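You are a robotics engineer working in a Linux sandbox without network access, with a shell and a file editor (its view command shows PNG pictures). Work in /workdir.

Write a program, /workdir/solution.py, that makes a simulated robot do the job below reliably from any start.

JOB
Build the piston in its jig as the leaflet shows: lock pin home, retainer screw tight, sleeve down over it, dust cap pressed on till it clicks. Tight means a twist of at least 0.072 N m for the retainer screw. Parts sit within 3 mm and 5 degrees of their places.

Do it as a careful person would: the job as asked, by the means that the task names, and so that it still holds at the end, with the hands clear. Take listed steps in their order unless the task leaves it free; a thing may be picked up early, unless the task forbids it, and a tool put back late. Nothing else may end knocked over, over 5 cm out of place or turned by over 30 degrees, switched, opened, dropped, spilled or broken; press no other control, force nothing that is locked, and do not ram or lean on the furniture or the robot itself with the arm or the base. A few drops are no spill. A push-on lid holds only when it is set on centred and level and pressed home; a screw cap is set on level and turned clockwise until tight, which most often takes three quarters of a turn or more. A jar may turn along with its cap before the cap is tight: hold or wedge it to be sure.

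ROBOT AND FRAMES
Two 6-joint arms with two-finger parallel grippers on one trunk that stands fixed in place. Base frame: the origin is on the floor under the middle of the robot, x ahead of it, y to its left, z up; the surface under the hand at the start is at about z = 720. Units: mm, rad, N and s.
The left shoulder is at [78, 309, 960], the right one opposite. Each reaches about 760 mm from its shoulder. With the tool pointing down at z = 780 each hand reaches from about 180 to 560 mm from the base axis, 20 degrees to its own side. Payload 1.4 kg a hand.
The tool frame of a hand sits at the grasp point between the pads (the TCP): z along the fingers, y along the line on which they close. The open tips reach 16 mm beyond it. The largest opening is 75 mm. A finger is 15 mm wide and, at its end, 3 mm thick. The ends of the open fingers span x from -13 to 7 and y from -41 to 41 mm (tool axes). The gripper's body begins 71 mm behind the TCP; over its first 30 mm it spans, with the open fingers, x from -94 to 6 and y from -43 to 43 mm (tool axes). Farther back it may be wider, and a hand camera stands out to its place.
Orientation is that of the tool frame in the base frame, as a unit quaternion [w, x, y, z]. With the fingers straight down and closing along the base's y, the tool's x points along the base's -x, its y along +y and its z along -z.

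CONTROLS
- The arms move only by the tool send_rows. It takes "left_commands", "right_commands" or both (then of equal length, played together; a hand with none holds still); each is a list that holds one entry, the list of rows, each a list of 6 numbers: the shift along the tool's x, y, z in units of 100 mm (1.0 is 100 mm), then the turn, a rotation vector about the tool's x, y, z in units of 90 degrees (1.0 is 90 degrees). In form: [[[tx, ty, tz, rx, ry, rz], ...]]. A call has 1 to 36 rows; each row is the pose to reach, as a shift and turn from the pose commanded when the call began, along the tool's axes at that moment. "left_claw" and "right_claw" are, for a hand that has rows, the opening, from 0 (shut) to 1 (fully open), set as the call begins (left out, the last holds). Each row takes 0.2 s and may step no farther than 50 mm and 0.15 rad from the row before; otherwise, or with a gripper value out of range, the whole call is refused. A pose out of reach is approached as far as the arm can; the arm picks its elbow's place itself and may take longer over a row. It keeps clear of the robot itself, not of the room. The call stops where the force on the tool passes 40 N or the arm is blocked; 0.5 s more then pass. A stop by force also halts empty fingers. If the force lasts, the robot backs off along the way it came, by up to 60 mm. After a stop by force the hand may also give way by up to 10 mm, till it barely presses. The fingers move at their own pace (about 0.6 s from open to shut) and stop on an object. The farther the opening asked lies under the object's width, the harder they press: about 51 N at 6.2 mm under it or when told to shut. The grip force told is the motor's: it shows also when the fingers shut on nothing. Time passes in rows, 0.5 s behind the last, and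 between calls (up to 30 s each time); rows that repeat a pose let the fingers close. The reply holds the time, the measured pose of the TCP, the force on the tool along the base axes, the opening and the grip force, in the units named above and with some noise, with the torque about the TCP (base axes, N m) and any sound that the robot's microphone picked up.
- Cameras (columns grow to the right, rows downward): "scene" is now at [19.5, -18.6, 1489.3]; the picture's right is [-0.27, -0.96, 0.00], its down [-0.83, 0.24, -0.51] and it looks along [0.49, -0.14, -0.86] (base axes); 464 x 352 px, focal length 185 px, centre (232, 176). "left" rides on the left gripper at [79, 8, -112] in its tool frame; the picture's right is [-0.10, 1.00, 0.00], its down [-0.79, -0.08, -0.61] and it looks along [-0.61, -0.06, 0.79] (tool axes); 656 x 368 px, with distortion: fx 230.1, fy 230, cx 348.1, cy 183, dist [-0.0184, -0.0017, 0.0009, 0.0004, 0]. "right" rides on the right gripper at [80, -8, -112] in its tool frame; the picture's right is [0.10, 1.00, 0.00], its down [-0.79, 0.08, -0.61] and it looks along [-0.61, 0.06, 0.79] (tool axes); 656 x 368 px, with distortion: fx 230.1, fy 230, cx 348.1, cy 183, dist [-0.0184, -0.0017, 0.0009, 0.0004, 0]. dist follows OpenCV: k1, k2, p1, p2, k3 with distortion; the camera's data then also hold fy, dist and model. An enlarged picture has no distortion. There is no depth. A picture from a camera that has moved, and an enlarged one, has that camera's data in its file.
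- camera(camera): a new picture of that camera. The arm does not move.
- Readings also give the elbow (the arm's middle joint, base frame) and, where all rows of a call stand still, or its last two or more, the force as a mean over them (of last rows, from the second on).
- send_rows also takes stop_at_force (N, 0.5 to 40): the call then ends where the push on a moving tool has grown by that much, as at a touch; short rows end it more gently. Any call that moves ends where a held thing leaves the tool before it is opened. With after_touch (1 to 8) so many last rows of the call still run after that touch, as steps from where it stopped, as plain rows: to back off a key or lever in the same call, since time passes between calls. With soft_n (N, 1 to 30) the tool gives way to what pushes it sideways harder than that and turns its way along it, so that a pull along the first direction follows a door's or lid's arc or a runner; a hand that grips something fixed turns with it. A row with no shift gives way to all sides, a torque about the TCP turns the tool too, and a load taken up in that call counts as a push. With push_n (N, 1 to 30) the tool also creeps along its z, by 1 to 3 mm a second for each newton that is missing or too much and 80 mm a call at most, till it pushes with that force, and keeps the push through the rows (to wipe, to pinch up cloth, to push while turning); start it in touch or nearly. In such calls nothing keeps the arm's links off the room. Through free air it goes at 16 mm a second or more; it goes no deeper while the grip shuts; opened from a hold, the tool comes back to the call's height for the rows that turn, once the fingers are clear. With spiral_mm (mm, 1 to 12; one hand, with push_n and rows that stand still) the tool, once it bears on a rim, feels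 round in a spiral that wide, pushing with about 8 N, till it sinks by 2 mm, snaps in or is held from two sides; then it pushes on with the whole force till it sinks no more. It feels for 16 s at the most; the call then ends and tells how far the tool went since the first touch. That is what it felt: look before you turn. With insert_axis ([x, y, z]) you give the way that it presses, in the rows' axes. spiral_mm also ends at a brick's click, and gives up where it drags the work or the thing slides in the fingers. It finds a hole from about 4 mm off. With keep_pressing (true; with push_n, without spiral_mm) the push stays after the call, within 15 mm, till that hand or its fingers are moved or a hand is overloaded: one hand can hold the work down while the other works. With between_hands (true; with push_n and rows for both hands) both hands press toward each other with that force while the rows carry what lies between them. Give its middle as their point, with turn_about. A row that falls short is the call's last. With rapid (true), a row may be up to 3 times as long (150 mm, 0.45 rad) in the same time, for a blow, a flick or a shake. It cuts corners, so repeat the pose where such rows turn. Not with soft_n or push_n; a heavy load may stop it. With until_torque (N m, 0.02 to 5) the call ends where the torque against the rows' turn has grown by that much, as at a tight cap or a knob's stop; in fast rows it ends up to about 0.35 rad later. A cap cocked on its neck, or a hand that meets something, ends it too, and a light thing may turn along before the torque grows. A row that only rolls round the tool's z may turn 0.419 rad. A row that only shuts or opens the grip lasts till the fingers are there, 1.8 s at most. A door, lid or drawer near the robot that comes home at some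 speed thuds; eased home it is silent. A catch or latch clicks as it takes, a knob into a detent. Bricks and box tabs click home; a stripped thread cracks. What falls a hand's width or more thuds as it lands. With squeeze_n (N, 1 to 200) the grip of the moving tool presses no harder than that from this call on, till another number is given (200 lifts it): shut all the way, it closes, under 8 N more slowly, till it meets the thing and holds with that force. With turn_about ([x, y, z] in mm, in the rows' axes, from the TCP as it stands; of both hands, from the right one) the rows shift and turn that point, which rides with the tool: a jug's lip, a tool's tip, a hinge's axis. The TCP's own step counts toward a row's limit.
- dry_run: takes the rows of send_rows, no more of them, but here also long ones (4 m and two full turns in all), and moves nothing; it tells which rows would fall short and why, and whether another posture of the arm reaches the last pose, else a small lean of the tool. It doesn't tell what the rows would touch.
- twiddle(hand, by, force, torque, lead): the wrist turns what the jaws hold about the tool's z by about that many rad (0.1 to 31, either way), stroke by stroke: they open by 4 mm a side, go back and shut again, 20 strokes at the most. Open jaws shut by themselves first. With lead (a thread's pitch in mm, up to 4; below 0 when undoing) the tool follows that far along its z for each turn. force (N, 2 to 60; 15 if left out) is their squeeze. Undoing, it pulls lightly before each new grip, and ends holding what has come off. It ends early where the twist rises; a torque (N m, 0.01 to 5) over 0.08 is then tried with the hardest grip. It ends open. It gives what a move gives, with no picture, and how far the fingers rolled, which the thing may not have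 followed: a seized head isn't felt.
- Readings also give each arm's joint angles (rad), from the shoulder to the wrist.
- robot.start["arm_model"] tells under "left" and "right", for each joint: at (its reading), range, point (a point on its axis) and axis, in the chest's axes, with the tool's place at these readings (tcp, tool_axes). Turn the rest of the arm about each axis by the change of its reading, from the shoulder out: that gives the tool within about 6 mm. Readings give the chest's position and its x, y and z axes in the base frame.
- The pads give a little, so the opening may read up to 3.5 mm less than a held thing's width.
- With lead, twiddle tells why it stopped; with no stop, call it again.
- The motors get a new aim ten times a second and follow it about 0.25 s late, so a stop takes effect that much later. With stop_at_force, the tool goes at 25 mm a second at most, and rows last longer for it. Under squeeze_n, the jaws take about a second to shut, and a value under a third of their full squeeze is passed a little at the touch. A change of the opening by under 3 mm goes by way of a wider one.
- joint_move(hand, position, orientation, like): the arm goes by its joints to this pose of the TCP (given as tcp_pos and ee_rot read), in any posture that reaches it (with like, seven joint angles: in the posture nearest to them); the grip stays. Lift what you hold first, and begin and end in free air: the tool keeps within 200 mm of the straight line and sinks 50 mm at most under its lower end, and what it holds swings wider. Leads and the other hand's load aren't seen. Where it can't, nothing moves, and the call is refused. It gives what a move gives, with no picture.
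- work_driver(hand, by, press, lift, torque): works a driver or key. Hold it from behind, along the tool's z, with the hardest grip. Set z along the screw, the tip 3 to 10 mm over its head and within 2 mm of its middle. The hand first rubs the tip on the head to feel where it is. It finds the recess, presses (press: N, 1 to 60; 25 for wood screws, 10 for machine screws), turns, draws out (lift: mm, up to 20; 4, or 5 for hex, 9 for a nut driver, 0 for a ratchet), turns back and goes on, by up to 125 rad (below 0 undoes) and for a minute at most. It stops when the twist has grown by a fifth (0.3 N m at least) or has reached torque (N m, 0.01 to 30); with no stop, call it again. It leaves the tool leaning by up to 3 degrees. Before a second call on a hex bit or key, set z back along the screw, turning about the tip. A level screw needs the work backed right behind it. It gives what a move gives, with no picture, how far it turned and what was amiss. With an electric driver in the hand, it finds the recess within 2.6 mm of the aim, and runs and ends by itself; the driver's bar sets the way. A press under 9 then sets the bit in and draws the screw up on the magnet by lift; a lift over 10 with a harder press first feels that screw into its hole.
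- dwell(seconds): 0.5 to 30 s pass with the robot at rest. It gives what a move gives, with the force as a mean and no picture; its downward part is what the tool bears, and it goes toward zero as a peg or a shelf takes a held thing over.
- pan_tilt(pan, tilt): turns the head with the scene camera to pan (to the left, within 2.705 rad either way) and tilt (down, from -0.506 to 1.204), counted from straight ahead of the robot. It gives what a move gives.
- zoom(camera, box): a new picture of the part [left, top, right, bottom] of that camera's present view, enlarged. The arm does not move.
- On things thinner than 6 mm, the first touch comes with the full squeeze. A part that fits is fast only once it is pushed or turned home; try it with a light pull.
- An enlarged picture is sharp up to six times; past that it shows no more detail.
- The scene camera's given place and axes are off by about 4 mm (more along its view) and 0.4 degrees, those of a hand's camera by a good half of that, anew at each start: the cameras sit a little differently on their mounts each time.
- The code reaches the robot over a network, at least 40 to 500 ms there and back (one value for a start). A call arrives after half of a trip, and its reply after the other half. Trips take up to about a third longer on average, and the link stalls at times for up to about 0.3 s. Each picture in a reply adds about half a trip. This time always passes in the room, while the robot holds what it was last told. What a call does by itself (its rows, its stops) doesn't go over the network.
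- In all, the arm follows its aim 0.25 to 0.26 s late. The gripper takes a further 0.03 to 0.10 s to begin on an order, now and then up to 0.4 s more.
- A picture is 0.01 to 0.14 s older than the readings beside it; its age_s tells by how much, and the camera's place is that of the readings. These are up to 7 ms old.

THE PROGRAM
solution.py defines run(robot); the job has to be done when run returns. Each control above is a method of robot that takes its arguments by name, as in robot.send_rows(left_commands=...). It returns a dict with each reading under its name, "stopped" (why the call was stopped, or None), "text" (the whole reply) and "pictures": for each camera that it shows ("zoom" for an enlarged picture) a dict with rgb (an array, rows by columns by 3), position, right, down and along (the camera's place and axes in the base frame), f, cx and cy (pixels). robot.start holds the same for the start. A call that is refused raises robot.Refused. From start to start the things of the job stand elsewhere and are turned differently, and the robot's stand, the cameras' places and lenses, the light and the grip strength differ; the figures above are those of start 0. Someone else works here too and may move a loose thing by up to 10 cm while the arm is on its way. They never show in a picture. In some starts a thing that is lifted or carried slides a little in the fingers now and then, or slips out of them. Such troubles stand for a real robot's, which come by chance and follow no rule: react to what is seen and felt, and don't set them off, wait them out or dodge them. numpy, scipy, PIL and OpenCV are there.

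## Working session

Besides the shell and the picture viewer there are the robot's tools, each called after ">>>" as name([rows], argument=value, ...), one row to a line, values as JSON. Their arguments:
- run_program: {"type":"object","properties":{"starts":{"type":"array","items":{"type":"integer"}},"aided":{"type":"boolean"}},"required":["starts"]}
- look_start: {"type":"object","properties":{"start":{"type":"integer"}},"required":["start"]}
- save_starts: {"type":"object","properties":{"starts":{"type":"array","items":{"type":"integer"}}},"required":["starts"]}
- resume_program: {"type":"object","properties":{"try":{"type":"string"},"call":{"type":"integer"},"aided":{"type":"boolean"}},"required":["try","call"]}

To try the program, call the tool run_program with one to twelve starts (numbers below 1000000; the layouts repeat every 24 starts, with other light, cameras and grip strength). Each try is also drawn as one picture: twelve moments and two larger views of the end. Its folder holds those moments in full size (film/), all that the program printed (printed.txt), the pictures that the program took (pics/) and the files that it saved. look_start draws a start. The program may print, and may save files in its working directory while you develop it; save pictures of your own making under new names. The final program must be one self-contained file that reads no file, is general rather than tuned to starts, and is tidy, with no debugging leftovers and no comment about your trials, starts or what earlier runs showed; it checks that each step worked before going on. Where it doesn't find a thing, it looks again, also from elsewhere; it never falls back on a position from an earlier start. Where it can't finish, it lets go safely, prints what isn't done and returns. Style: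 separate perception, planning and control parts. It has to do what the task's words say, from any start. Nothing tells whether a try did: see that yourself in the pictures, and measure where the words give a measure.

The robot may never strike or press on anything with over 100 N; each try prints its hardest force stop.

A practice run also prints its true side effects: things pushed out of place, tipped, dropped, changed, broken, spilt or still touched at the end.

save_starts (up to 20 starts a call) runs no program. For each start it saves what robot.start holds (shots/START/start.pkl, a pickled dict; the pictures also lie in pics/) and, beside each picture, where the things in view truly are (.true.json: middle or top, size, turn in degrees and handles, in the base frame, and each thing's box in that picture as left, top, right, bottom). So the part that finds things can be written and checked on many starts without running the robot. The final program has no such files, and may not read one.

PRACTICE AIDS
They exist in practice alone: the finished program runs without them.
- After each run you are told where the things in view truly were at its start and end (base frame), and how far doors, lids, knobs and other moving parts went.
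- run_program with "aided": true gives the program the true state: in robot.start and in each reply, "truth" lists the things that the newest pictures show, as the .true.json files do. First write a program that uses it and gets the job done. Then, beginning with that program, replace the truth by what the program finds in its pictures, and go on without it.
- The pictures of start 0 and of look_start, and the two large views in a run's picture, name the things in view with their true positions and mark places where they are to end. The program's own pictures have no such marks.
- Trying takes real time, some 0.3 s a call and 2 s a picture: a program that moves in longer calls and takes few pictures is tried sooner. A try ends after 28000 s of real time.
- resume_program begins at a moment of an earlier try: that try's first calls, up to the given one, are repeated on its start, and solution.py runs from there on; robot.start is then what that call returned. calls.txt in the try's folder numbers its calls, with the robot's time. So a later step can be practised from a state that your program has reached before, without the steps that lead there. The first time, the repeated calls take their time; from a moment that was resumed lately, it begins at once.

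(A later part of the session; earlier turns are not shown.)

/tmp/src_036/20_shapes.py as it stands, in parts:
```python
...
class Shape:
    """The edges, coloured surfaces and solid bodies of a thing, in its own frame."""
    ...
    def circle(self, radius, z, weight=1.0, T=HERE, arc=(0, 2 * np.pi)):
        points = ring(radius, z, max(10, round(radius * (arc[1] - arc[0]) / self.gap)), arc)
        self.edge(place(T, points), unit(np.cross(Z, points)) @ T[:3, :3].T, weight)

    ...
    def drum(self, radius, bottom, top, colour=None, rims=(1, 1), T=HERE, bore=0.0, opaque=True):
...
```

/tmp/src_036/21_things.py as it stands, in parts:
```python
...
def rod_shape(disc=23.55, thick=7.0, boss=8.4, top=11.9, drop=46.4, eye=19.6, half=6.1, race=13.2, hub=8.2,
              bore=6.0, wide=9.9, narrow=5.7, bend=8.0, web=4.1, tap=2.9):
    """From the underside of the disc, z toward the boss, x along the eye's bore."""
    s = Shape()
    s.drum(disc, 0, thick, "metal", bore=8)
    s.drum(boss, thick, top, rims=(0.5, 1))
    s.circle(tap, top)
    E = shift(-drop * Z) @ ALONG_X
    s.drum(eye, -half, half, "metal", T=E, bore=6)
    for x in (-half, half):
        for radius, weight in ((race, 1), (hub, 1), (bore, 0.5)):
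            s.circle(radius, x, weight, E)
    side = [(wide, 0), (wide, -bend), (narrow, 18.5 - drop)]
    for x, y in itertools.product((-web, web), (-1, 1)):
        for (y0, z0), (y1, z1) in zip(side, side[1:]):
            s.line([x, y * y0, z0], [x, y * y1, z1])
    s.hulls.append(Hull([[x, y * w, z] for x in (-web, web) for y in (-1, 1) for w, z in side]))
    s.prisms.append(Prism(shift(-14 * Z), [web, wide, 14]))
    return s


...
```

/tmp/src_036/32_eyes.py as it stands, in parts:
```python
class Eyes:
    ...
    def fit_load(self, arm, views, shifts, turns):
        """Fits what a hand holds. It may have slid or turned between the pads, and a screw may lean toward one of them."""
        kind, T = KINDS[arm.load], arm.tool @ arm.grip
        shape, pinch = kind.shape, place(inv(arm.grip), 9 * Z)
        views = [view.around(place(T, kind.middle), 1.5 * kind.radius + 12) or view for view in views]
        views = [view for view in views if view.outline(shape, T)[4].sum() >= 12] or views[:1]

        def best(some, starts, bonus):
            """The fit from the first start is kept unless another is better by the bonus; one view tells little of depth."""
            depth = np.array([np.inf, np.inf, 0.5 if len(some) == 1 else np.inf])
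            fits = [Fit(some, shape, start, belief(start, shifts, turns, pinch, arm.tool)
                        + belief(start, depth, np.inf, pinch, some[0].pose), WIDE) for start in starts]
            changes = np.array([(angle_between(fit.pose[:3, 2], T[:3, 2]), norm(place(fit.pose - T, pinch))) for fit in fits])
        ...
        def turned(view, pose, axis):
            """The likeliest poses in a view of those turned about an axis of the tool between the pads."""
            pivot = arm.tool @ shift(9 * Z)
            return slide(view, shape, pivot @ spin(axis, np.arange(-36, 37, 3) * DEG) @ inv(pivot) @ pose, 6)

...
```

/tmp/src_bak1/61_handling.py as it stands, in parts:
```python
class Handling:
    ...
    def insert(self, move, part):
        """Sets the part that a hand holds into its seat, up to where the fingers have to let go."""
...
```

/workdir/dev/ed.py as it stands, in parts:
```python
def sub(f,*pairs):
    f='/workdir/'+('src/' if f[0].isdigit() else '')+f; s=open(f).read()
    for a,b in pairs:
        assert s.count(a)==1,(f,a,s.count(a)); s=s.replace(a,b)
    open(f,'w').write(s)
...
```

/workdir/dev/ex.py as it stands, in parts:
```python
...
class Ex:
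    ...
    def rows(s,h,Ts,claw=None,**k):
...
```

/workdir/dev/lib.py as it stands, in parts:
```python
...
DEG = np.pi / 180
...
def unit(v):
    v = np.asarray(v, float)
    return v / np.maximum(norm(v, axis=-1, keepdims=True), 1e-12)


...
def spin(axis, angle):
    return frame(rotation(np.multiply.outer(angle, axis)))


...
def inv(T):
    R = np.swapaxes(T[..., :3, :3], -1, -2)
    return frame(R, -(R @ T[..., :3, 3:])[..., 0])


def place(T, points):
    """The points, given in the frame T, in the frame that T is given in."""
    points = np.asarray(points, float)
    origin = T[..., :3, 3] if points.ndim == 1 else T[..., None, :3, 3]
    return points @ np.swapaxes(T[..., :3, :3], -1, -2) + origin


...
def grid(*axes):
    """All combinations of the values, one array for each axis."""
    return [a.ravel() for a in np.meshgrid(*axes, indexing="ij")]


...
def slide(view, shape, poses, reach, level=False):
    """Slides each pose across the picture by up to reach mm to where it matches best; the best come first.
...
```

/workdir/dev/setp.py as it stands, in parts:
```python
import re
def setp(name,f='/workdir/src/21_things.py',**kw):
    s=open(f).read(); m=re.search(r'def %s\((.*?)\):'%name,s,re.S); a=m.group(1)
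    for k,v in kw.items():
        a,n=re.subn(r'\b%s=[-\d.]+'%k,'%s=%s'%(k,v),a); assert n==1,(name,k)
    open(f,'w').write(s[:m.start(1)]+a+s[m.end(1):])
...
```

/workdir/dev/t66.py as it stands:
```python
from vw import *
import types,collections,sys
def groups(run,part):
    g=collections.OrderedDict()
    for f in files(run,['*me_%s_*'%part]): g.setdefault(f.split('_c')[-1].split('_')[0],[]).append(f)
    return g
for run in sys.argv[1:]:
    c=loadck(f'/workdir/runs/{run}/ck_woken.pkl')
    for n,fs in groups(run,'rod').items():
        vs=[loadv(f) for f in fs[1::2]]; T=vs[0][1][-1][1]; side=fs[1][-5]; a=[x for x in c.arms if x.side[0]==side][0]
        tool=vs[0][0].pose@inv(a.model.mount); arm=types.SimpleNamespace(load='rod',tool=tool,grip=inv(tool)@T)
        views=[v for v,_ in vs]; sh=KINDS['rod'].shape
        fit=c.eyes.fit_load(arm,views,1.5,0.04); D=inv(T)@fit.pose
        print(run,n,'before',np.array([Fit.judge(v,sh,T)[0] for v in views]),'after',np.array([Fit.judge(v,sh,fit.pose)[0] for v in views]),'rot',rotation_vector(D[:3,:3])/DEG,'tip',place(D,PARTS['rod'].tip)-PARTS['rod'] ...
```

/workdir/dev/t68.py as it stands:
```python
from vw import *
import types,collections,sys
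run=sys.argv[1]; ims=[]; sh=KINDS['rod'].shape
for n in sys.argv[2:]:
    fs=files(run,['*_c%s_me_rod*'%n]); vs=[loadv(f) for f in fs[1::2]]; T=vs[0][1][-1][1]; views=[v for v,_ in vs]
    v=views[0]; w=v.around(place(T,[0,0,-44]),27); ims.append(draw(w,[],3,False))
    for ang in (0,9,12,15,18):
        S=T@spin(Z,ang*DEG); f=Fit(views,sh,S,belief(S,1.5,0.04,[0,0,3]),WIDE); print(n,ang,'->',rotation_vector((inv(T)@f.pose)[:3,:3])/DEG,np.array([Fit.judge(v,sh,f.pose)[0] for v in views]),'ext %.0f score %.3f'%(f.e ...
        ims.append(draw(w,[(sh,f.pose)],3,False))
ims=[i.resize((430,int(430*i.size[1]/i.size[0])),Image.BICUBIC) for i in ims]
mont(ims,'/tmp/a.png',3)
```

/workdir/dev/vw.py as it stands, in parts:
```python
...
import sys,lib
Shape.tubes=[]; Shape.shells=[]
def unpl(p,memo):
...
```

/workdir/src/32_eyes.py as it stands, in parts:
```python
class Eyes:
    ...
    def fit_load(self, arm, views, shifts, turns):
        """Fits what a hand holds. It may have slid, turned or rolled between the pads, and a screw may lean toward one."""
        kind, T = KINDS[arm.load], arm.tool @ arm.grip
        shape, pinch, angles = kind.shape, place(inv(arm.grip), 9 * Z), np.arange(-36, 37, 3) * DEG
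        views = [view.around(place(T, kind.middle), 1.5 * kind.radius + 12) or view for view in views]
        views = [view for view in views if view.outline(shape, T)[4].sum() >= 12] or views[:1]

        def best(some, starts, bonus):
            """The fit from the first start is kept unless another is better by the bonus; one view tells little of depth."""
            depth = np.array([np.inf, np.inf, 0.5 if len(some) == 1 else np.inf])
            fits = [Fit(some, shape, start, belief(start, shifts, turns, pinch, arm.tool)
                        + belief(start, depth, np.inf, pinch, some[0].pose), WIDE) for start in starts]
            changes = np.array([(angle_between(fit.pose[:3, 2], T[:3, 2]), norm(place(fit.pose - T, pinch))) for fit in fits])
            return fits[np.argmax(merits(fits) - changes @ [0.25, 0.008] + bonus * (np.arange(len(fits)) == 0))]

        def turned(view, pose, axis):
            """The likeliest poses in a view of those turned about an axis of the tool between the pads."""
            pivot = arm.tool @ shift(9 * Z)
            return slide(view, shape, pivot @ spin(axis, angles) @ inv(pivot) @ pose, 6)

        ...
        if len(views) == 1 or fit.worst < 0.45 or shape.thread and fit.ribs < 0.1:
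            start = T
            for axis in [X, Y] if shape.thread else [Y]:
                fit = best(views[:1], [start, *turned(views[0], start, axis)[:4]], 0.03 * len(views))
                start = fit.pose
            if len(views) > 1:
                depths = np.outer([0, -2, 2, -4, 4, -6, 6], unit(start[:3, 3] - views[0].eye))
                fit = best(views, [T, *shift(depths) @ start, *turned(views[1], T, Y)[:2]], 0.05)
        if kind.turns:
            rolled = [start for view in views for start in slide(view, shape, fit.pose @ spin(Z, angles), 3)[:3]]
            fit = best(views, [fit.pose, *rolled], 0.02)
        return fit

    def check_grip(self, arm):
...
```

View /tmp/a.png

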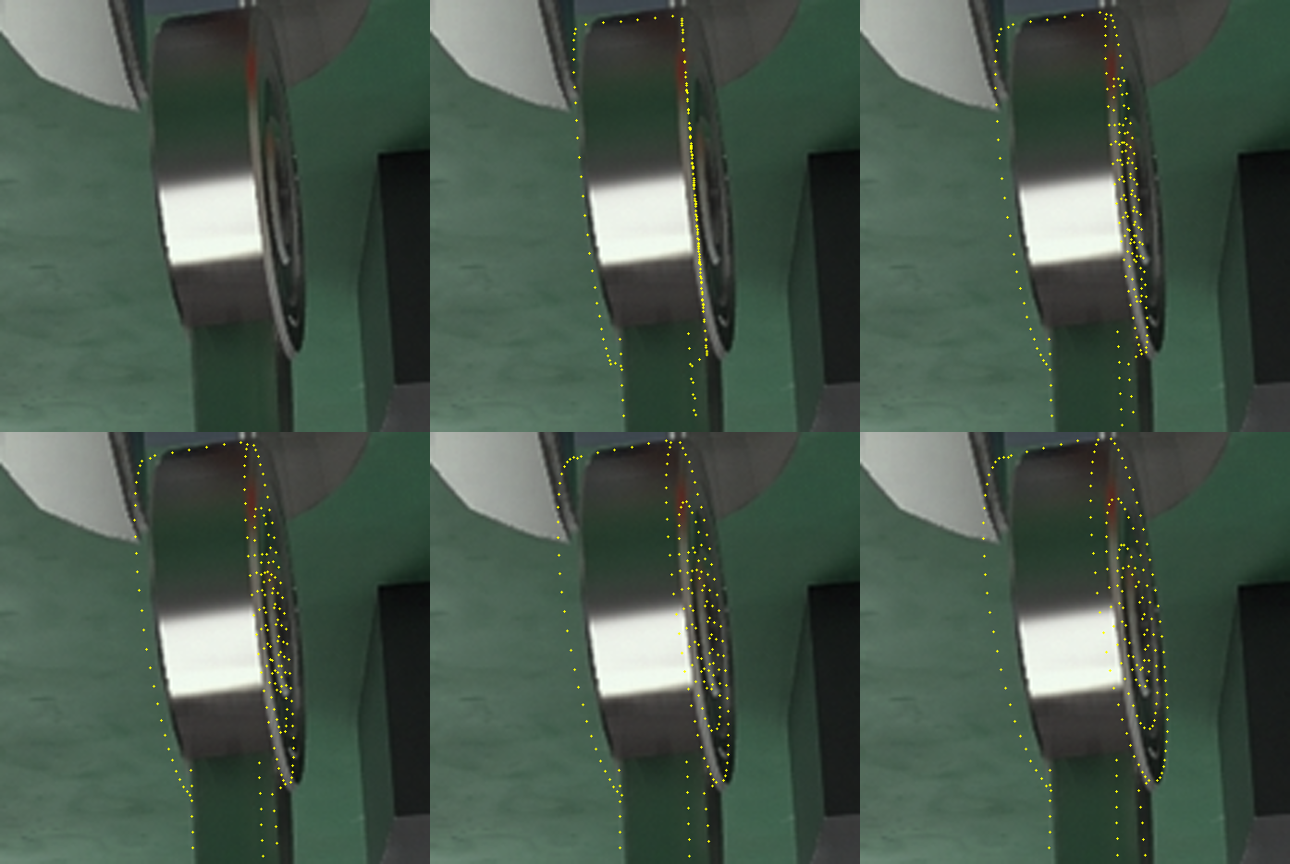

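```bash
cd /workdir; cat src/20_shapes.py; cat src/31_find.py
```

```text
# ======================================================================================================
# Models
# ======================================================================================================

HERE = np.eye(4)
ALONG_X = spin(Y, np.pi / 2)


def ring(radius, z, count, arc=(0, 2 * np.pi)):
    a = arc[0] + (arc[1] - arc[0]) * (np.arange(count) + 0.5) / count
    return np.c_[radius * np.cos(a), radius * np.sin(a), np.full(count, z)]


def spaced(a, b, gap):
    count = max(2, round(norm(np.subtract(b, a)) / gap))
    return np.linspace(a, b, 2 * count + 1)[1::2]


class Hull:
    """A convex body that blocks the view."""

    def __init__(self, corners, shrink=0.35):
        self.corners = np.asarray(corners, float)
        planes = np.unique(ConvexHull(self.corners).equations.round(5), axis=0)
        self.normals, self.offsets = planes[:, :3], planes[:, 3] + shrink

    def hides(self, eye, points):
        a, b = self.normals @ eye + self.offsets, points @ self.normals.T + self.offsets
        t = a / np.where(abs(a - b) < 1e-9, 1e-9, a - b)
        enters, leaves = np.where((a > 0) & (b <= 0), t, 0).max(1), np.where((a <= 0) & (b > 0), t, 1).min(1)
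        return (enters < leaves) & ~((a > 0) & (b > 0)).any(1)


class Tube:
    """A thin wall round the z axis that blocks the view."""

    def __init__(self, radius, bottom, top):
        self.radius, self.bottom, self.top = radius, bottom, top

    def hides(self, eye, points):
        ways = eye - points
        a, b = (ways[:, :2] ** 2).sum(1) + 1e-9, (ways[:, :2] * points[:, :2]).sum(1)
        square = b ** 2 - a * ((points[:, :2] ** 2).sum(1) - self.radius ** 2)
        t = (np.outer([-1, 1], np.sqrt(abs(square))) - b) / a
        heights = points[:, 2] + t * ways[:, 2]
        return (square > 0) & ((t > 0) & (heights > self.bottom) & (heights < self.top)).any(0)


class Prism:
    """A box whose upright edges are rounded, up to a cylinder; it is what the hands keep clear of."""

    def __init__(self, pose, half, corner=0.0):
        self.pose, self.half, self.corner = pose, np.asarray(half, float), corner

    def moved(self, T):
        return Prism(T @ self.pose, self.half, self.corner)

    def distance(self, points):
        out = abs((points - self.pose[:3, 3]) @ self.pose[:3, :3]) - self.half + [self.corner, self.corner, 0]
        side = norm(np.maximum(out[..., :2], 0), axis=-1) + np.minimum(out[..., :2].max(-1), 0) - self.corner
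        return np.hypot(np.maximum(side, 0), np.maximum(out[..., 2], 0)) + np.minimum(np.maximum(side, out[..., 2]), 0)


class Shape:
    """The edges, coloured surfaces and solid bodies of a thing, in its own frame."""

    def __init__(self, gap=2.0):
        self.gap = gap
        self.edge_rows = np.zeros((0, 7))
        self.spots, self.spot_colours = np.zeros((0, 3)), []
        self.skin = np.zeros((0, 3))
        self.walls, self.hulls, self.tubes, self.prisms = [], [], [], []
        self.thread = None

    def edge(self, points, ways, weight):
        if weight:
            self.edge_rows = np.vstack([self.edge_rows, np.c_[points, ways, np.full(len(points), weight)]])

    def line(self, a, b, weight=1.0):
        points = spaced(a, b, self.gap)
        self.edge(points, np.tile(unit(np.subtract(b, a)), (len(points), 1)), weight)

    def circle(self, radius, z, weight=1.0, T=HERE, arc=(0, 2 * np.pi)):
        points = ring(radius, z, max(10, round(radius * (arc[1] - arc[0]) / self.gap)), arc)
        self.edge(place(T, points), unit(np.cross(Z, points)) @ T[:3, :3].T, weight)

    def paint(self, colour, points):
        if colour:
            self.spots = np.vstack([self.spots, points])
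            self.spot_colours += [colour] * len(points)

    def drum(self, radius, bottom, top, colour=None, rims=(1, 1), T=HERE, bore=0.0, opaque=True):
        self.circle(radius, bottom, rims[0], T)
        self.circle(radius, top, rims[1], T)
        self.walls.append((radius, spaced(bottom, top, self.gap), T))
        rims = np.vstack([ring(radius, bottom, 24), ring(radius, top, 24)])
        if opaque:
            self.hulls.append(Hull(place(T, rims)))
        self.prisms.append(Prism(T @ shift((bottom + top) / 2 * Z), [radius, radius, (top - bottom) / 2], radius))
        count = max(6, round(radius / self.gap))
        side = np.vstack([ring(radius, z, count) for z in spaced(bottom, top, 5 * self.gap)])
        ends = [ring(r, z, count) for r in spaced(bore, radius, 5 * self.gap) for z in (bottom, top)]
        self.paint(colour, place(T, np.vstack([side] + ends * opaque)))
        self.skin = np.vstack([self.skin, place(T, np.vstack([rims[::2], side[::2]]))])

    def block(self, low, high, colour=None, corner=0.0, weights=(1, 1, 1)):
        """weights: of the lower, the upright and the upper edges."""
        low, high = np.array(low, float), np.array(high, float)
        corners = np.array(list(itertools.product(*zip(low, high))))
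        for a, b in itertools.combinations(corners, 2):
            if np.count_nonzero(a - b) == 1:
                trim = unit(b - a) * max(corner, 1) * (a[2] == b[2])
                self.line(a + trim, b - trim, weights[1 if a[2] != b[2] else 0 if a[2] == low[2] else 2])
        self.hulls.append(Hull(corners))
        self.prisms.append(Prism(shift((low + high) / 2), (high - low) / 2, corner))
        steps = np.array(list(itertools.product([0, 0.2, 0.5, 0.8, 1], repeat=3)))
        self.paint(colour, low + steps[(steps % 1 == 0).sum(1) == 1] * (high - low))
        self.skin = np.vstack([self.skin, low + steps[(steps % 1 == 0).sum(1) > 1] * (high - low)])

    def edges(self, eye):
        """Rows of point, direction and weight, with the outlines of the round bodies as seen from eye."""
        rows = [self.edge_rows]
        for radius, heights, T in self.walls:
            local = (eye - T[:3, 3]) @ T[:3, :3]
            away = max(np.hypot(local[0], local[1]), 1e-6)
            for a in bearing(local) + np.array([-1, 1]) * np.arccos(min(1, radius / away)):
                points = place(T, [radius * np.cos(a), radius * np.sin(a), 0]) + heights[:, None] * T[:3, 2]
                rows.append(np.c_[points, np.tile(np.r_[T[:3, 2], away > 1.05 * radius], (len(points), 1))])
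        return np.vstack(rows)

    def hides(self, eye, points):
        hidden = np.zeros(len(points), bool)
        for body in self.hulls + self.tubes:
            hidden |= body.hides(eye, points)
        return hidden
AREA = np.array([[190, -560], [770, 450]])


def differences(a, b):
    """Where two pictures from the same place differ by more than a soft shadow."""
    change = np.subtract(*(np.log(cv2.GaussianBlur(np.float32(view.rgb), (0, 0), 0.8) + 6) for view in (a, b)))
    shadow = np.clip(cv2.GaussianBlur(change.mean(2), (0, 0), 4), -0.6, 0.6)
    return cv2.morphologyEx(np.uint8(norm(change - shadow[..., None], axis=2) > 0.2), cv2.MORPH_OPEN, np.ones((3, 3)))


def coloured_spots(view, kind, colour):
    """Spots on the table where a colour shows on an area that may be the thing, the richest first."""
    mask = likeness(cv2.GaussianBlur(view.rgb, (0, 0), 0.7), colour) > (0.75 if colour == "metal" else 0.5)
    mask = cv2.morphologyEx(mask & (1 - view.dull), cv2.MORPH_OPEN, np.ones((2, 2)))
    if colour == "metal":
        # All that is not mat counts as metal, so what is too long or too large for the thing has to go.
        run = 2 * int(125 * view.focal / view.depth(view.at_height(view.size / 2, TABLE))) + 1
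        for line in (np.ones((1, run)), np.ones((run, 1))):
            mask &= 1 - grown(cv2.morphologyEx(mask, cv2.MORPH_OPEN, line, borderValue=0), 1)
        _, labels, sizes, centres = cv2.connectedComponentsWithStats(mask)
        across = np.maximum(sizes[:, 2], sizes[:, 3]) * view.depth(view.at_height(centres, TABLE)) / view.focal
        mask &= (across < 4 * kind.radius)[labels]
    height = TABLE + place(kind.rests[0], kind.middle)[2]
    points = view.at_height(np.argwhere(mask)[:, ::-1], height)
    points = points[((points[:, :2] > AREA[0]) & (points[:, :2] < AREA[1])).all(1)]
    areas = (view.depth(points) / view.focal) ** 2
    spots = []
    while len(points) and len(spots) < 12:
        cells = np.unique(points[:, :2] // kind.radius, axis=0, return_inverse=True)[1]
        spot = points[cells == np.bincount(cells, areas).argmax()].mean(0)
        for _ in range(3):
            near = norm(points - spot, axis=1) < 1.1 * kind.radius
            spot = points[near].mean(0)
        if areas[near].sum() > 0.08 * kind.radius ** 2:
            spots.append(spot)
        points, areas = points[~near], areas[~near]
    return spots


def settle_on(view, kind, poses, reach, height=1.5):
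    """The best fit of a thing that lies near one of the poses, or None."""
    middle = place(poses[0], kind.middle)
    view = view.around(middle, kind.radius + reach + 10)
    if view is None:
        return None

    def fit_near(T, reaches, x=0, y=0):
        lean = 0.12 if kind.turns and abs(T[2, 2]) < 0.99 else 0.012
        prior = belief(T, np.array([8, 8, height]), np.array([lean, lean, 0.15]), kind.middle)
        return Fit([view], kind.shape, shift([x, y, 0]) @ T, prior, reaches, T)

    close = view.focal > 3 * view.depth(middle)
    best = best_fit(fit_near(T, WIDE if close else NEAR) for T in slide(view, kind.shape, poses, reach, True)[:6])
    if best and close:
        # From close by, a fit may have caught on a neighbouring edge.
        best = best_fit([best, *(fit_near(best.anchor, NEAR, x, y) for x, y in itertools.product((-2, 0, 2), repeat=2))])
    return best


def tumbled(view, kind, middle, reach):
    """Fits of a thing that may lie any way round near a point, as after a fall against another thing."""
    view = view.around(middle, kind.radius + reach + 10)
    if view is None:
        return []
    n, roll = grid(np.arange(110), np.arange(0, 180, 30 if kind.turns else 180) * DEG)
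    poses = spin(Z, 2.4 * n) @ spin(Y, np.arccos(1 - (n + 0.5) / 55)) @ spin(Z, roll) @ shift(-kind.middle)
    poses = shift(view.at_height(view.project(middle), (TABLE + 2 - kind.lowest(poses))[:, None])) @ poses
    fits = []
    for T in slide(view, kind.shape, poses, reach, True)[:16]:
        for turns in (0.2, 0.1):
            fit = Fit([view], kind.shape, T, belief(T, 8, turns, kind.middle), WIDE)
            T = fit.pose
        fits.append(fit)
    return fits


def stands_free(view, shape, T):
    """The share of a thing's surroundings in the picture that is bare mat or a known thing."""
    own = view.silhouette([(shape, T)])
    around = grown(own, 7) > grown(own, 3)
    known = grown(view.silhouette(view.screens), 3)[around]
    return np.mean((likeness(view.rgb[around], "mat") > 0.3) | (known > 0)) if around.any() else 0


def accounts_for(view, kind, T, middle):
    """Of all that is neither mat nor a known thing around a place in the picture, the share that a thing there covers."""
    near = np.zeros(view.rgb.shape[:2], np.uint8)
    cv2.circle(near, view.project(middle).round().astype(int), int(1.2 * kind.radius * view.focal / view.depth(middle)), 1, -1)
    own = view.silhouette([(kind.shape, T)])
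    known = grown(view.silhouette([thing for thing in view.screens if thing[0] is not kind.shape]), 4)
    known[(own > 0) & (likeness(view.rgb, "white") + likeness(view.rgb, "orange") < 0.3)] = 0
    strange = (likeness(view.rgb, "mat") < 0.1) & (near > known)
    return grown(own, 2)[strange].sum() / (strange.sum() + 50)


def find(view, kind, rests, spots, enough=np.inf):
    """The places near the spots where a thing may lie in one of the rests, as fits, the likeliest first."""
    fits, tried = [], []
    for spot in spots:
        if any(norm(spot - other) < 5 for other in tried) or any(fit.score > enough for fit in fits):
            continue
        tried.append(spot)
        for rest in rests:
            fit = settle_on(view, kind, kind.lying(rest, spot, kind.headings(rest)), max(8, 0.8 * kind.radius))
            if fit:
                fit.score *= min(1, 0.1 + 1.2 * stands_free(view, kind.shape, fit.pose))
                fits.append(fit)
    distinct = []
    for fit in sorted(fits, key=lambda f: -f.score):
        if all(norm(place(fit.pose, kind.middle) - place(f.pose, kind.middle)) > 8 + 0.5 * kind.radius for f in distinct):
            distinct.append(fit)
    return distinct


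def find_leaflet(view):
    """The leaflet as a block that leans on its lower edge, and its pose; None if it is not in the picture."""
    brightness, hue = log_colour(view.rgb)
    paper = np.uint8((brightness[..., 0] > np.log(115)) & (norm(hue, axis=2) < 0.2))
    table = np.zeros_like(paper)
    corners = np.array([[x, y, TABLE] for x, y in ((550, -560), (850, -560), (850, 520), (550, 520))])
    cv2.fillConvexPoly(table, view.project(corners).round().astype(np.int32), 1)
    paper = cv2.morphologyEx(paper & table, cv2.MORPH_CLOSE, np.ones((5, 5)))
    for outline in sorted(cv2.findContours(paper, cv2.RETR_EXTERNAL, cv2.CHAIN_APPROX_NONE)[0], key=cv2.contourArea)[:-5:-1]:
        corners = view.at_height(cv2.approxPolyDP(cv2.convexHull(outline), 4, True)[:, 0], TABLE)
        for a, b in sorted(zip(corners, np.roll(corners, 1, 0)), key=lambda side: side[0][0] + side[1][0]):
            if abs(a[1] - b[1]) > max(220, 2 * abs(a[0] - b[0])):
                half = norm(a - b) / 2 + 10
                shape = Shape(30)
                shape.block([-6, -half, -5], [40, half, 300])
                heading = bearing(np.cross((a - b) * np.sign(a[1] - b[1]), Z))
                return shape, shift((a + b) / 2) @ spin(Z, heading) @ spin(Y, 0.1)
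    return None
```

```bash
cd /workdir; cat > /tmp/e3.py <<'EOF'
import sys; sys.path.insert(0,'dev')
from ed import *
sub('20_shapes.py',('''        self.thread = None
''','''        self.thread, self.faint = None, None
'''),('''        rows = [self.edge_rows]
''','''        rows = [self.edge_rows]
        if self.faint:
            marks, normal = self.faint
            rows.append(marks * np.r_[np.ones(6), np.clip(4 * abs(unit(eye - marks[:, :3].mean(0)) @ normal) - 0.8, 0, 1)])
'''))
sub('21_things.py',('''    s = Shape()
    s.drum(disc, 0, thick, "metal", bore=8)''','''    s, bearing_rings = Shape(), Shape()
    s.drum(disc, 0, thick, "metal", bore=8)'''),('''            s.circle(radius, x, weight, E)
''','''            bearing_rings.circle(radius, x, weight, E)
    s.faint = bearing_rings.edge_rows, X
'''))
EOF
python3 /tmp/e3.py; python3 build.py lib; cd dev; sed -i 's/^Shape.tubes=\[\]; Shape.shells=\[\]/Shape.tubes=[]; Shape.shells=[]; Shape.faint=None/' vw.py; sed -i 's/(0,9,12,15,18)/(-6,0,6,12,18)/' t68.py; python3 t68.py 036_start114 98 121 163
```

```text
98 -6 -> [-0.05 -0.37 -1.05] [0.46 0.43] ext 82 score 0.430
98 0 -> [ 0.11 -0.36  1.76] [0.47 0.45] ext 94 score 0.442
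98 6 -> [ 0.3  -0.86  4.03] [0.48 0.51] ext 111 score 0.476
98 12 -> [ 0.67 -1.3   9.  ] [0.48 0.49] ext 106 score 0.463
98 18 -> [ 0.79 -1.01 11.55] [0.4  0.49] ext 101 score 0.424
121 -6 -> [ 0.39 -0.48 -2.47] [0.43 0.4 ] ext 61 score 0.397
121 0 -> [ 0.34 -0.45  1.25] [0.46 0.43] ext 81 score 0.428
121 6 -> [ 0.36 -0.94  4.12] [0.43 0.48] ext 93 score 0.433
121 12 -> [ 0.6  -1.36  8.5 ] [0.46 0.48] ext 97 score 0.444
121 18 -> [ 0.72 -1.04 11.18] [0.4  0.45] ext 90 score 0.408
163 -6 -> [ 0.18 -0.31 -4.47] [0.37 0.35] ext 28 score 0.328
163 0 -> [ 0.36 -0.89  3.14] [0.48 0.41] ext 69 score 0.412
163 6 -> [ 0.48 -1.3   6.69] [0.54 0.45] ext 93 score 0.456
163 12 -> [ 0.56 -1.51  8.26] [0.51 0.49] ext 100 score 0.459
163 18 -> [ 0.56 -1.57 11.77] [0.48 0.52] ext 113 score 0.455
```

View /tmp/a.png

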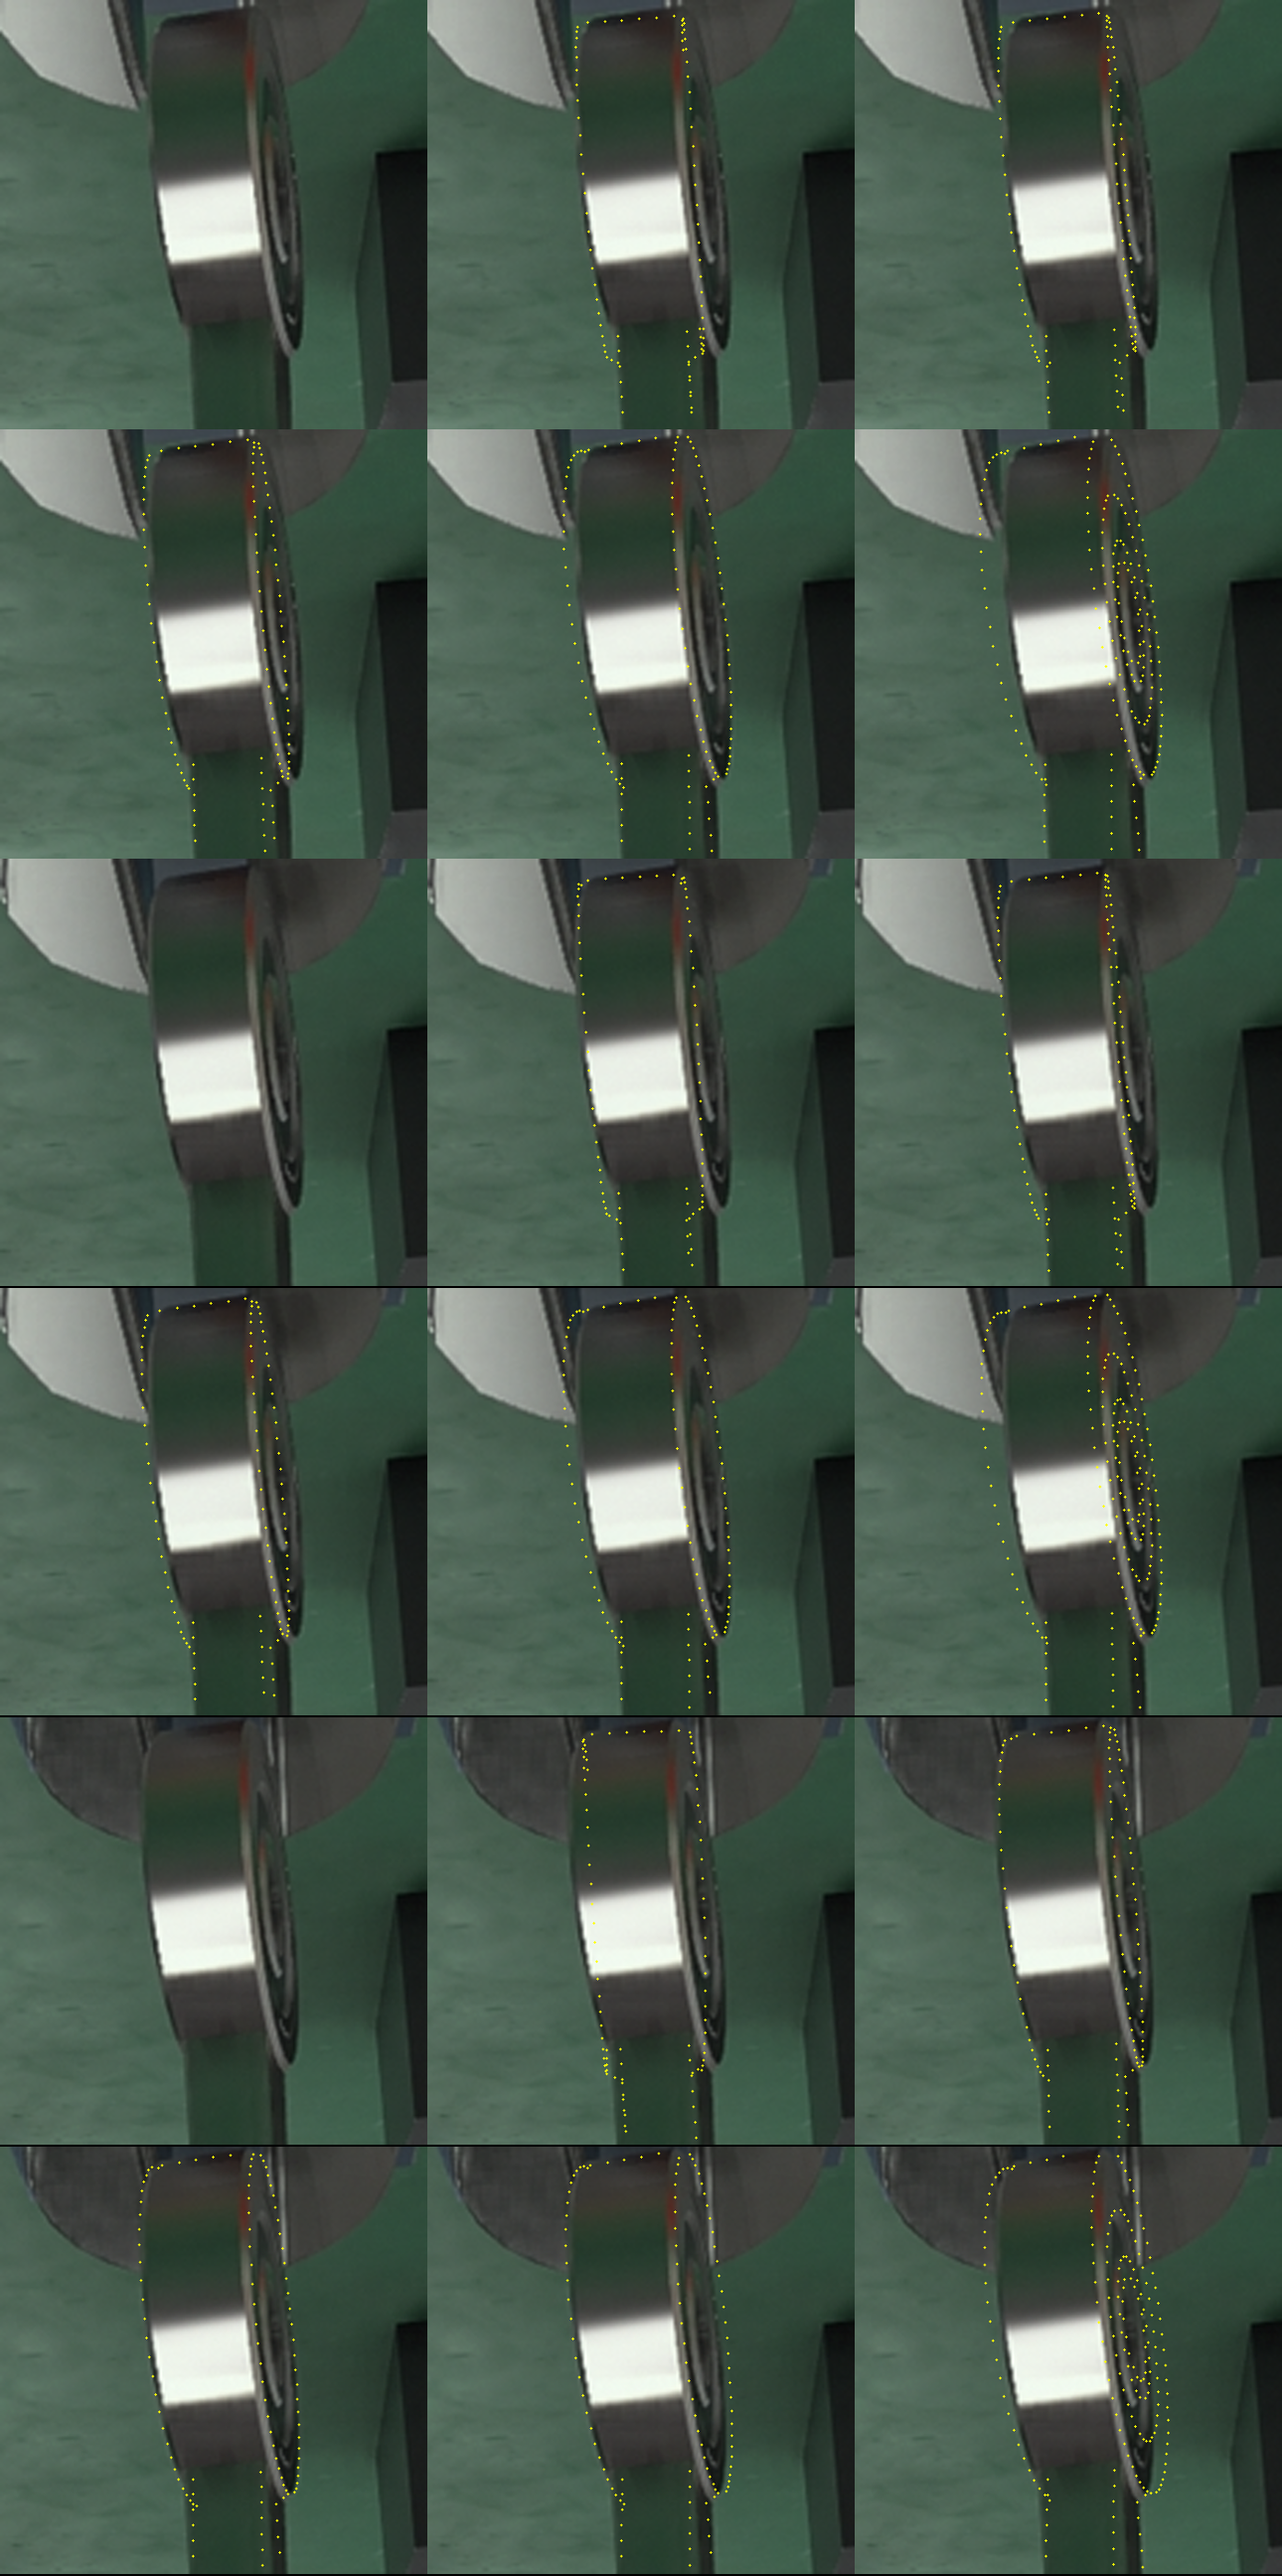

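```bash
cd /workdir; cat > /tmp/e4.py <<'EOF'
import sys; sys.path.insert(0,'dev')
from ed import *
sub('32_eyes.py',('''        if kind.turns:
            rolled = [start for view in views for start in slide(view, shape, fit.pose @ spin(Z, angles), 3)[:3]]
            fit = best(views, [fit.pose, *rolled], 0.02)
''','''        if kind.turns:
            fit = best(views, fit.pose @ spin(Z, np.array([0, -5, 5, -11, 11, -17, 17, -24, 24]) * DEG), 0.015)
            rolls, leans = grid(np.array([0, -3, 3]) * DEG, np.array([0, -1.3, 1.3]) * DEG)
            fit = best(views, fit.pose @ spin(Z, rolls) @ spin(Y, leans), 0.01)
'''),('''        shape, pinch, angles = kind.shape, place(inv(arm.grip), 9 * Z), np.arange(-36, 37, 3) * DEG
''','''        shape, pinch = kind.shape, place(inv(arm.grip), 9 * Z)
'''),('spin(axis, angles)','spin(axis, np.arange(-36, 37, 3) * DEG)'))
EOF
python3 /tmp/e4.py; python3 build.py lib; cd dev; (time python3 t66.py 036_start114 036_start109 036_start97 036_start106 036_start108 > /tmp/o1.txt) & (python3 t66.py 036_start116 036_start112 > /tmp/o2.txt); wait; cat /tmp/o1.txt /tmp/o2.txt
```

```text
036_start114 90 before [0.46 0.44] after [0.48 0.46] rot [ 0.3  -0.99  4.9 ] tip [ 2.    0.65 -0.08]
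036_start114 98 before [0.47 0.43] after [0.5  0.51] rot [ 0.43 -1.08  4.8 ] tip [ 1.97  0.74 -0.19]
036_start114 105 before [0.45 0.43] after [0.51 0.48] rot [ 0.32 -0.94  6.4 ] tip [1.52 0.78 0.03]
036_start114 121 before [0.44 0.43] after [0.49 0.5 ] rot [ 0.42 -0.89  6.28] tip [ 1.5   0.84 -0.01]
036_start114 127 before [0.45 0.44] after [0.54 0.5 ] rot [ 0.55 -1.8   6.81] tip [ 3.    1.08 -0.16]
036_start114 133 before [0.39 0.45] after [0.53 0.48] rot [ 0.89 -2.53  6.07] tip [ 3.11  1.16 -0.07]
036_start114 140 before [0.4  0.45] after [0.52 0.52] rot [ 0.61 -2.27  4.42] tip [ 2.54  0.84 -0.02]
036_start114 156 before [0.43 0.42] after [0.51 0.49] rot [ 0.73 -1.95  4.63] tip [ 2.4   0.89 -0.05]
036_start114 163 before [0.43 0.33] after [0.51 0.5 ] rot [ 0.56 -1.6   8.53] tip [2.89 1.63 0.04]
036_start114 168 before [0.45 0.37] after [0.53 0.46] rot [ 0.38 -0.79  4.46] tip [ 1.71  0.65 -0.05]
036_start114 174 before [0.51 0.45] after [0.56 0.5 ] rot [ 0.25 -0.55  2.94] tip [ 1.16  0.52 -0.05]
036_start114 200 before [0.57 0.55] after [0.57 0.58] rot [  0.18  -0.01 -11.21] tip [ 0.14  0.23 -0.02]
036_start109 69 before [0.49 0.57] after [0.5  0.62] rot [0.22 0.1  3.7 ] tip [-0.22  0.23 -0.12]
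036_start109 79 before [0.54 0.6 ] after [0.56 0.61] rot [-0.02  0.01  2.93] tip [ 0.02 -0.03 -0.06]
036_start109 86 before [0.48 0.61] after [0.51 0.63] rot [ 0.04 -0.01  1.72] tip [-0.07  0.05 -0.04]
036_start109 93 before [0.52 0.62] after [0.55 0.63] rot [ 0.01 -0.09  2.43] tip [ 0.07  0.02 -0.06]
036_start109 100 before [0.52 0.59] after [0.57 0.59] rot [0.3  0.56 2.02] tip [-0.67  0.37 -0.16]
036_start109 106 before [0.44 0.59] after [0.44 0.63] rot [ 0.03 -0.01  2.9 ] tip [ 0.04  0.03 -0.04]
036_start109 112 before [0.57 0.61] after [0.57 0.62] rot [-0.01 -0.02  0.11] tip [ 0.04 -0.02 -0.  ]
036_start109 121 before [0.56 0.63] after [0.57 0.65] rot [-0.01 -0.05  2.35] tip [ 0.05  0.01 -0.04]
036_start109 129 before [0.54 0.63] after [0.55 0.64] rot [0.08 0.09 2.52] tip [-0.12  0.11 -0.05]
036_start109 148 before [0.55 0.4 ] after [0.57 0.41] rot [ -0.16  -0.11 -11.03] tip [ 0.14 -0.21 -0.04]
036_start97 72 before [0.54 0.41] after [0.54 0.4 ] rot [ 0.   -0.03  0.01] tip [ 0.07 -0.01 -0.02]
036_start97 77 before [0.56 0.42] after [0.53 0.48] rot [ 0.02  0.05 -1.91] tip [ 0.45 -0.02 -0.2 ]
036_start97 90 before [0.61 0.56] after [0.61 0.54] rot [ 0.02 -0.04  0.46] tip [ 0.11 -0.   -0.02]
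036_start106 70 before [0.55 0.44] after [0.53 0.49] rot [-0.01 -0.63 -2.56] tip [-0.44 -0.07 -0.09]
036_start106 76 before [0.57 0.49] after [0.57 0.5 ] rot [-0.12 -0.24 -0.38] tip [-0.   -0.03  0.03]
036_start106 82 before [0.53 0.49] after [0.53 0.5 ] rot [ 0.02  0.22 -0.75] tip [-0.38 -0.08  0.02]
036_start106 94 before [0.63 0.64] after [0.62 0.66] rot [0.1  0.07 0.34] tip [ 0.04  0.19 -0.05]
036_start108 94 before [0.59 0.46] after [0.59 0.5 ] rot [ 0.08 -0.19  3.73] tip [0.28 0.44 0.04]
036_start108 101 before [0.56 0.51] after [0.58 0.51] rot [-0.17  0.22 -1.91] tip [-0.42 -0.21  0.03]
036_start108 110 before [0.55 0.51] after [0.59 0.5 ] rot [-0.12  0.15 -1.86] tip [-0.33 -0.18  0.  ]
036_start108 129 before [0.63 0.57] after [0.63 0.6 ] rot [ 0.02  0.06 -5.38] tip [-0.03  0.02  0.  ]
036_start116 127 before [0.64 0.32] after [0.63 0.33] rot [-0.84  0.84 -3.15] tip [-1.   -1.   -0.32]
036_start116 137 before [0.61 0.29] after [0.6  0.36] rot [ -5.91  -3.93 -13.76] tip [ 3.91 -7.71 -0.38]
036_start116 144 before [0.62 0.33] after [0.57 0.5 ] rot [ -0.98  -1.58 -16.77] tip [ 1.72 -1.42 -0.16]
036_start116 162 before [0.53 0.39] after [0.58 0.4 ] rot [  1.67   1.11 -13.93] tip [-1.29  2.28  1.04]
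036_start116 178 before [0.54 0.35] after [0.52 0.46] rot [ -1.67   2.14 -15.63] tip [-2.97 -1.46  1.14]
036_start116 194 before [0.54 0.41] after [0.55 0.39] rot [-0.08  0.21 13.83] tip [-0.2  -0.09 -0.1 ]
036_start116 200 before [0.53 0.41] after [0.57 0.52] rot [ -0.44   3.23 -17.01] tip [-3.94  0.07  0.65]
036_start116 206 before [0.6  0.37] after [0.57 0.44] rot [ -1.36   2.54 -14.91] tip [-3.09 -1.32 -0.31]
036_start116 212 before [0.6  0.39] after [0.61 0.4 ] rot [-0.79 -0.21 -3.21] tip [ 0.3  -0.97 -0.24]
036_start116 230 before [0.6  0.39] after [0.61 0.49] rot [ -4.5    1.72 -13.79] tip [-2.71 -5.    0.25]
036_start116 246 before [0.56 0.46] after [0.6  0.39] rot [ -2.74   1.3  -10.66] tip [-1.42 -3.48 -1.47]
036_start116 253 before [0.59 0.38] after [0.59 0.48] rot [ -2.55   1.82 -12.41] tip [-2.36 -2.92 -0.41]
036_start116 258 before [0.59 0.43] after [0.6 0.5] rot [ -2.88   1.57 -12.33] tip [-1.99 -3.46 -0.95]
036_start116 265 before [0.57 0.42] after [0.58 0.51] rot [ -3.12   1.51 -12.14] tip [-2.   -3.72 -0.88]
036_start116 282 before [0.6  0.39] after [0.62 0.44] rot [-1.73 -0.61 -1.81] tip [ 0.7  -2.11 -0.29]
036_start116 298 before [0.6  0.36] after [0.59 0.46] rot [-1.45  0.75 -7.6 ] tip [-1.07 -1.64  0.11]
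036_start116 304 before [0.61 0.4 ] after [0.58 0.46] rot [-1.54  1.21 -5.63] tip [-1.51 -1.79 -0.37]
036_start116 310 before [0.6 0.4] after [0.56 0.47] rot [-1.7   0.57 -3.92] tip [-0.67 -2.11 -0.51]
036_start116 318 before [0.61 0.37] after [0.57 0.46] rot [-1.38  0.49 -4.51] tip [-0.65 -1.67 -0.32]
036_start116 337 before [0.56 0.42] after [0.57 0.43] rot [-0.47 -0.72 -1.97] tip [ 0.77 -0.59 -0.03]
036_start116 353 before [0.61 0.4 ] after [0.58 0.43] rot [ 0.94  3.3  -4.06] tip [-3.8   1.24  0.2 ]
036_start116 368 before [0.58 0.35] after [0.63 0.46] rot [-3.35  1.49 -7.61] tip [-2.1  -3.66  0.67]
036_start116 375 before [0.58 0.42] after [0.59 0.53] rot [ 0.05  0.19 -1.93] tip [-0.21  0.05 -0.03]
036_start116 382 before [0.58 0.51] after [0.6 0.5] rot [ 0.32 -0.   -0.2 ] tip [ 0.01  0.39 -0.07]
036_start116 390 before [0.57 0.52] after [0.58 0.53] rot [ 0.18  0.04 -0.11] tip [-0.05  0.21 -0.03]
036_start116 397 before [0.59 0.49] after [0.6  0.48] rot [ 0.19  0.   -0.08] tip [-0.01  0.23 -0.04]
036_start116 409 before [0.61 0.38] after [0.61 0.39] rot [-0.04 -0.07  0.  ] tip [ 0.09 -0.05 -0.03]
036_start112 94 before [0.54 0.56] after [0.54 0.56] rot [0.01 0.05 0.11] tip [-0.07  0.03 -0.01]
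036_start112 102 before [0.55 0.56] after [0.55 0.57] rot [ 0.04 -0.04  0.02] tip [-0.    0.01  0.  ]
036_start112 107 before [0.58 0.54] after [0.59 0.54] rot [ 0.   -0.02  0.03] tip [-0.01 -0.01  0.01]
036_start112 120 before [0.63 0.69] after [0.66 0.7 ] rot [ 0.04 -0.06 10.84] tip [0.01 0.25 0.  ]
real	2m38.308s
user	2m33.570s
sys	0m3.489s
```

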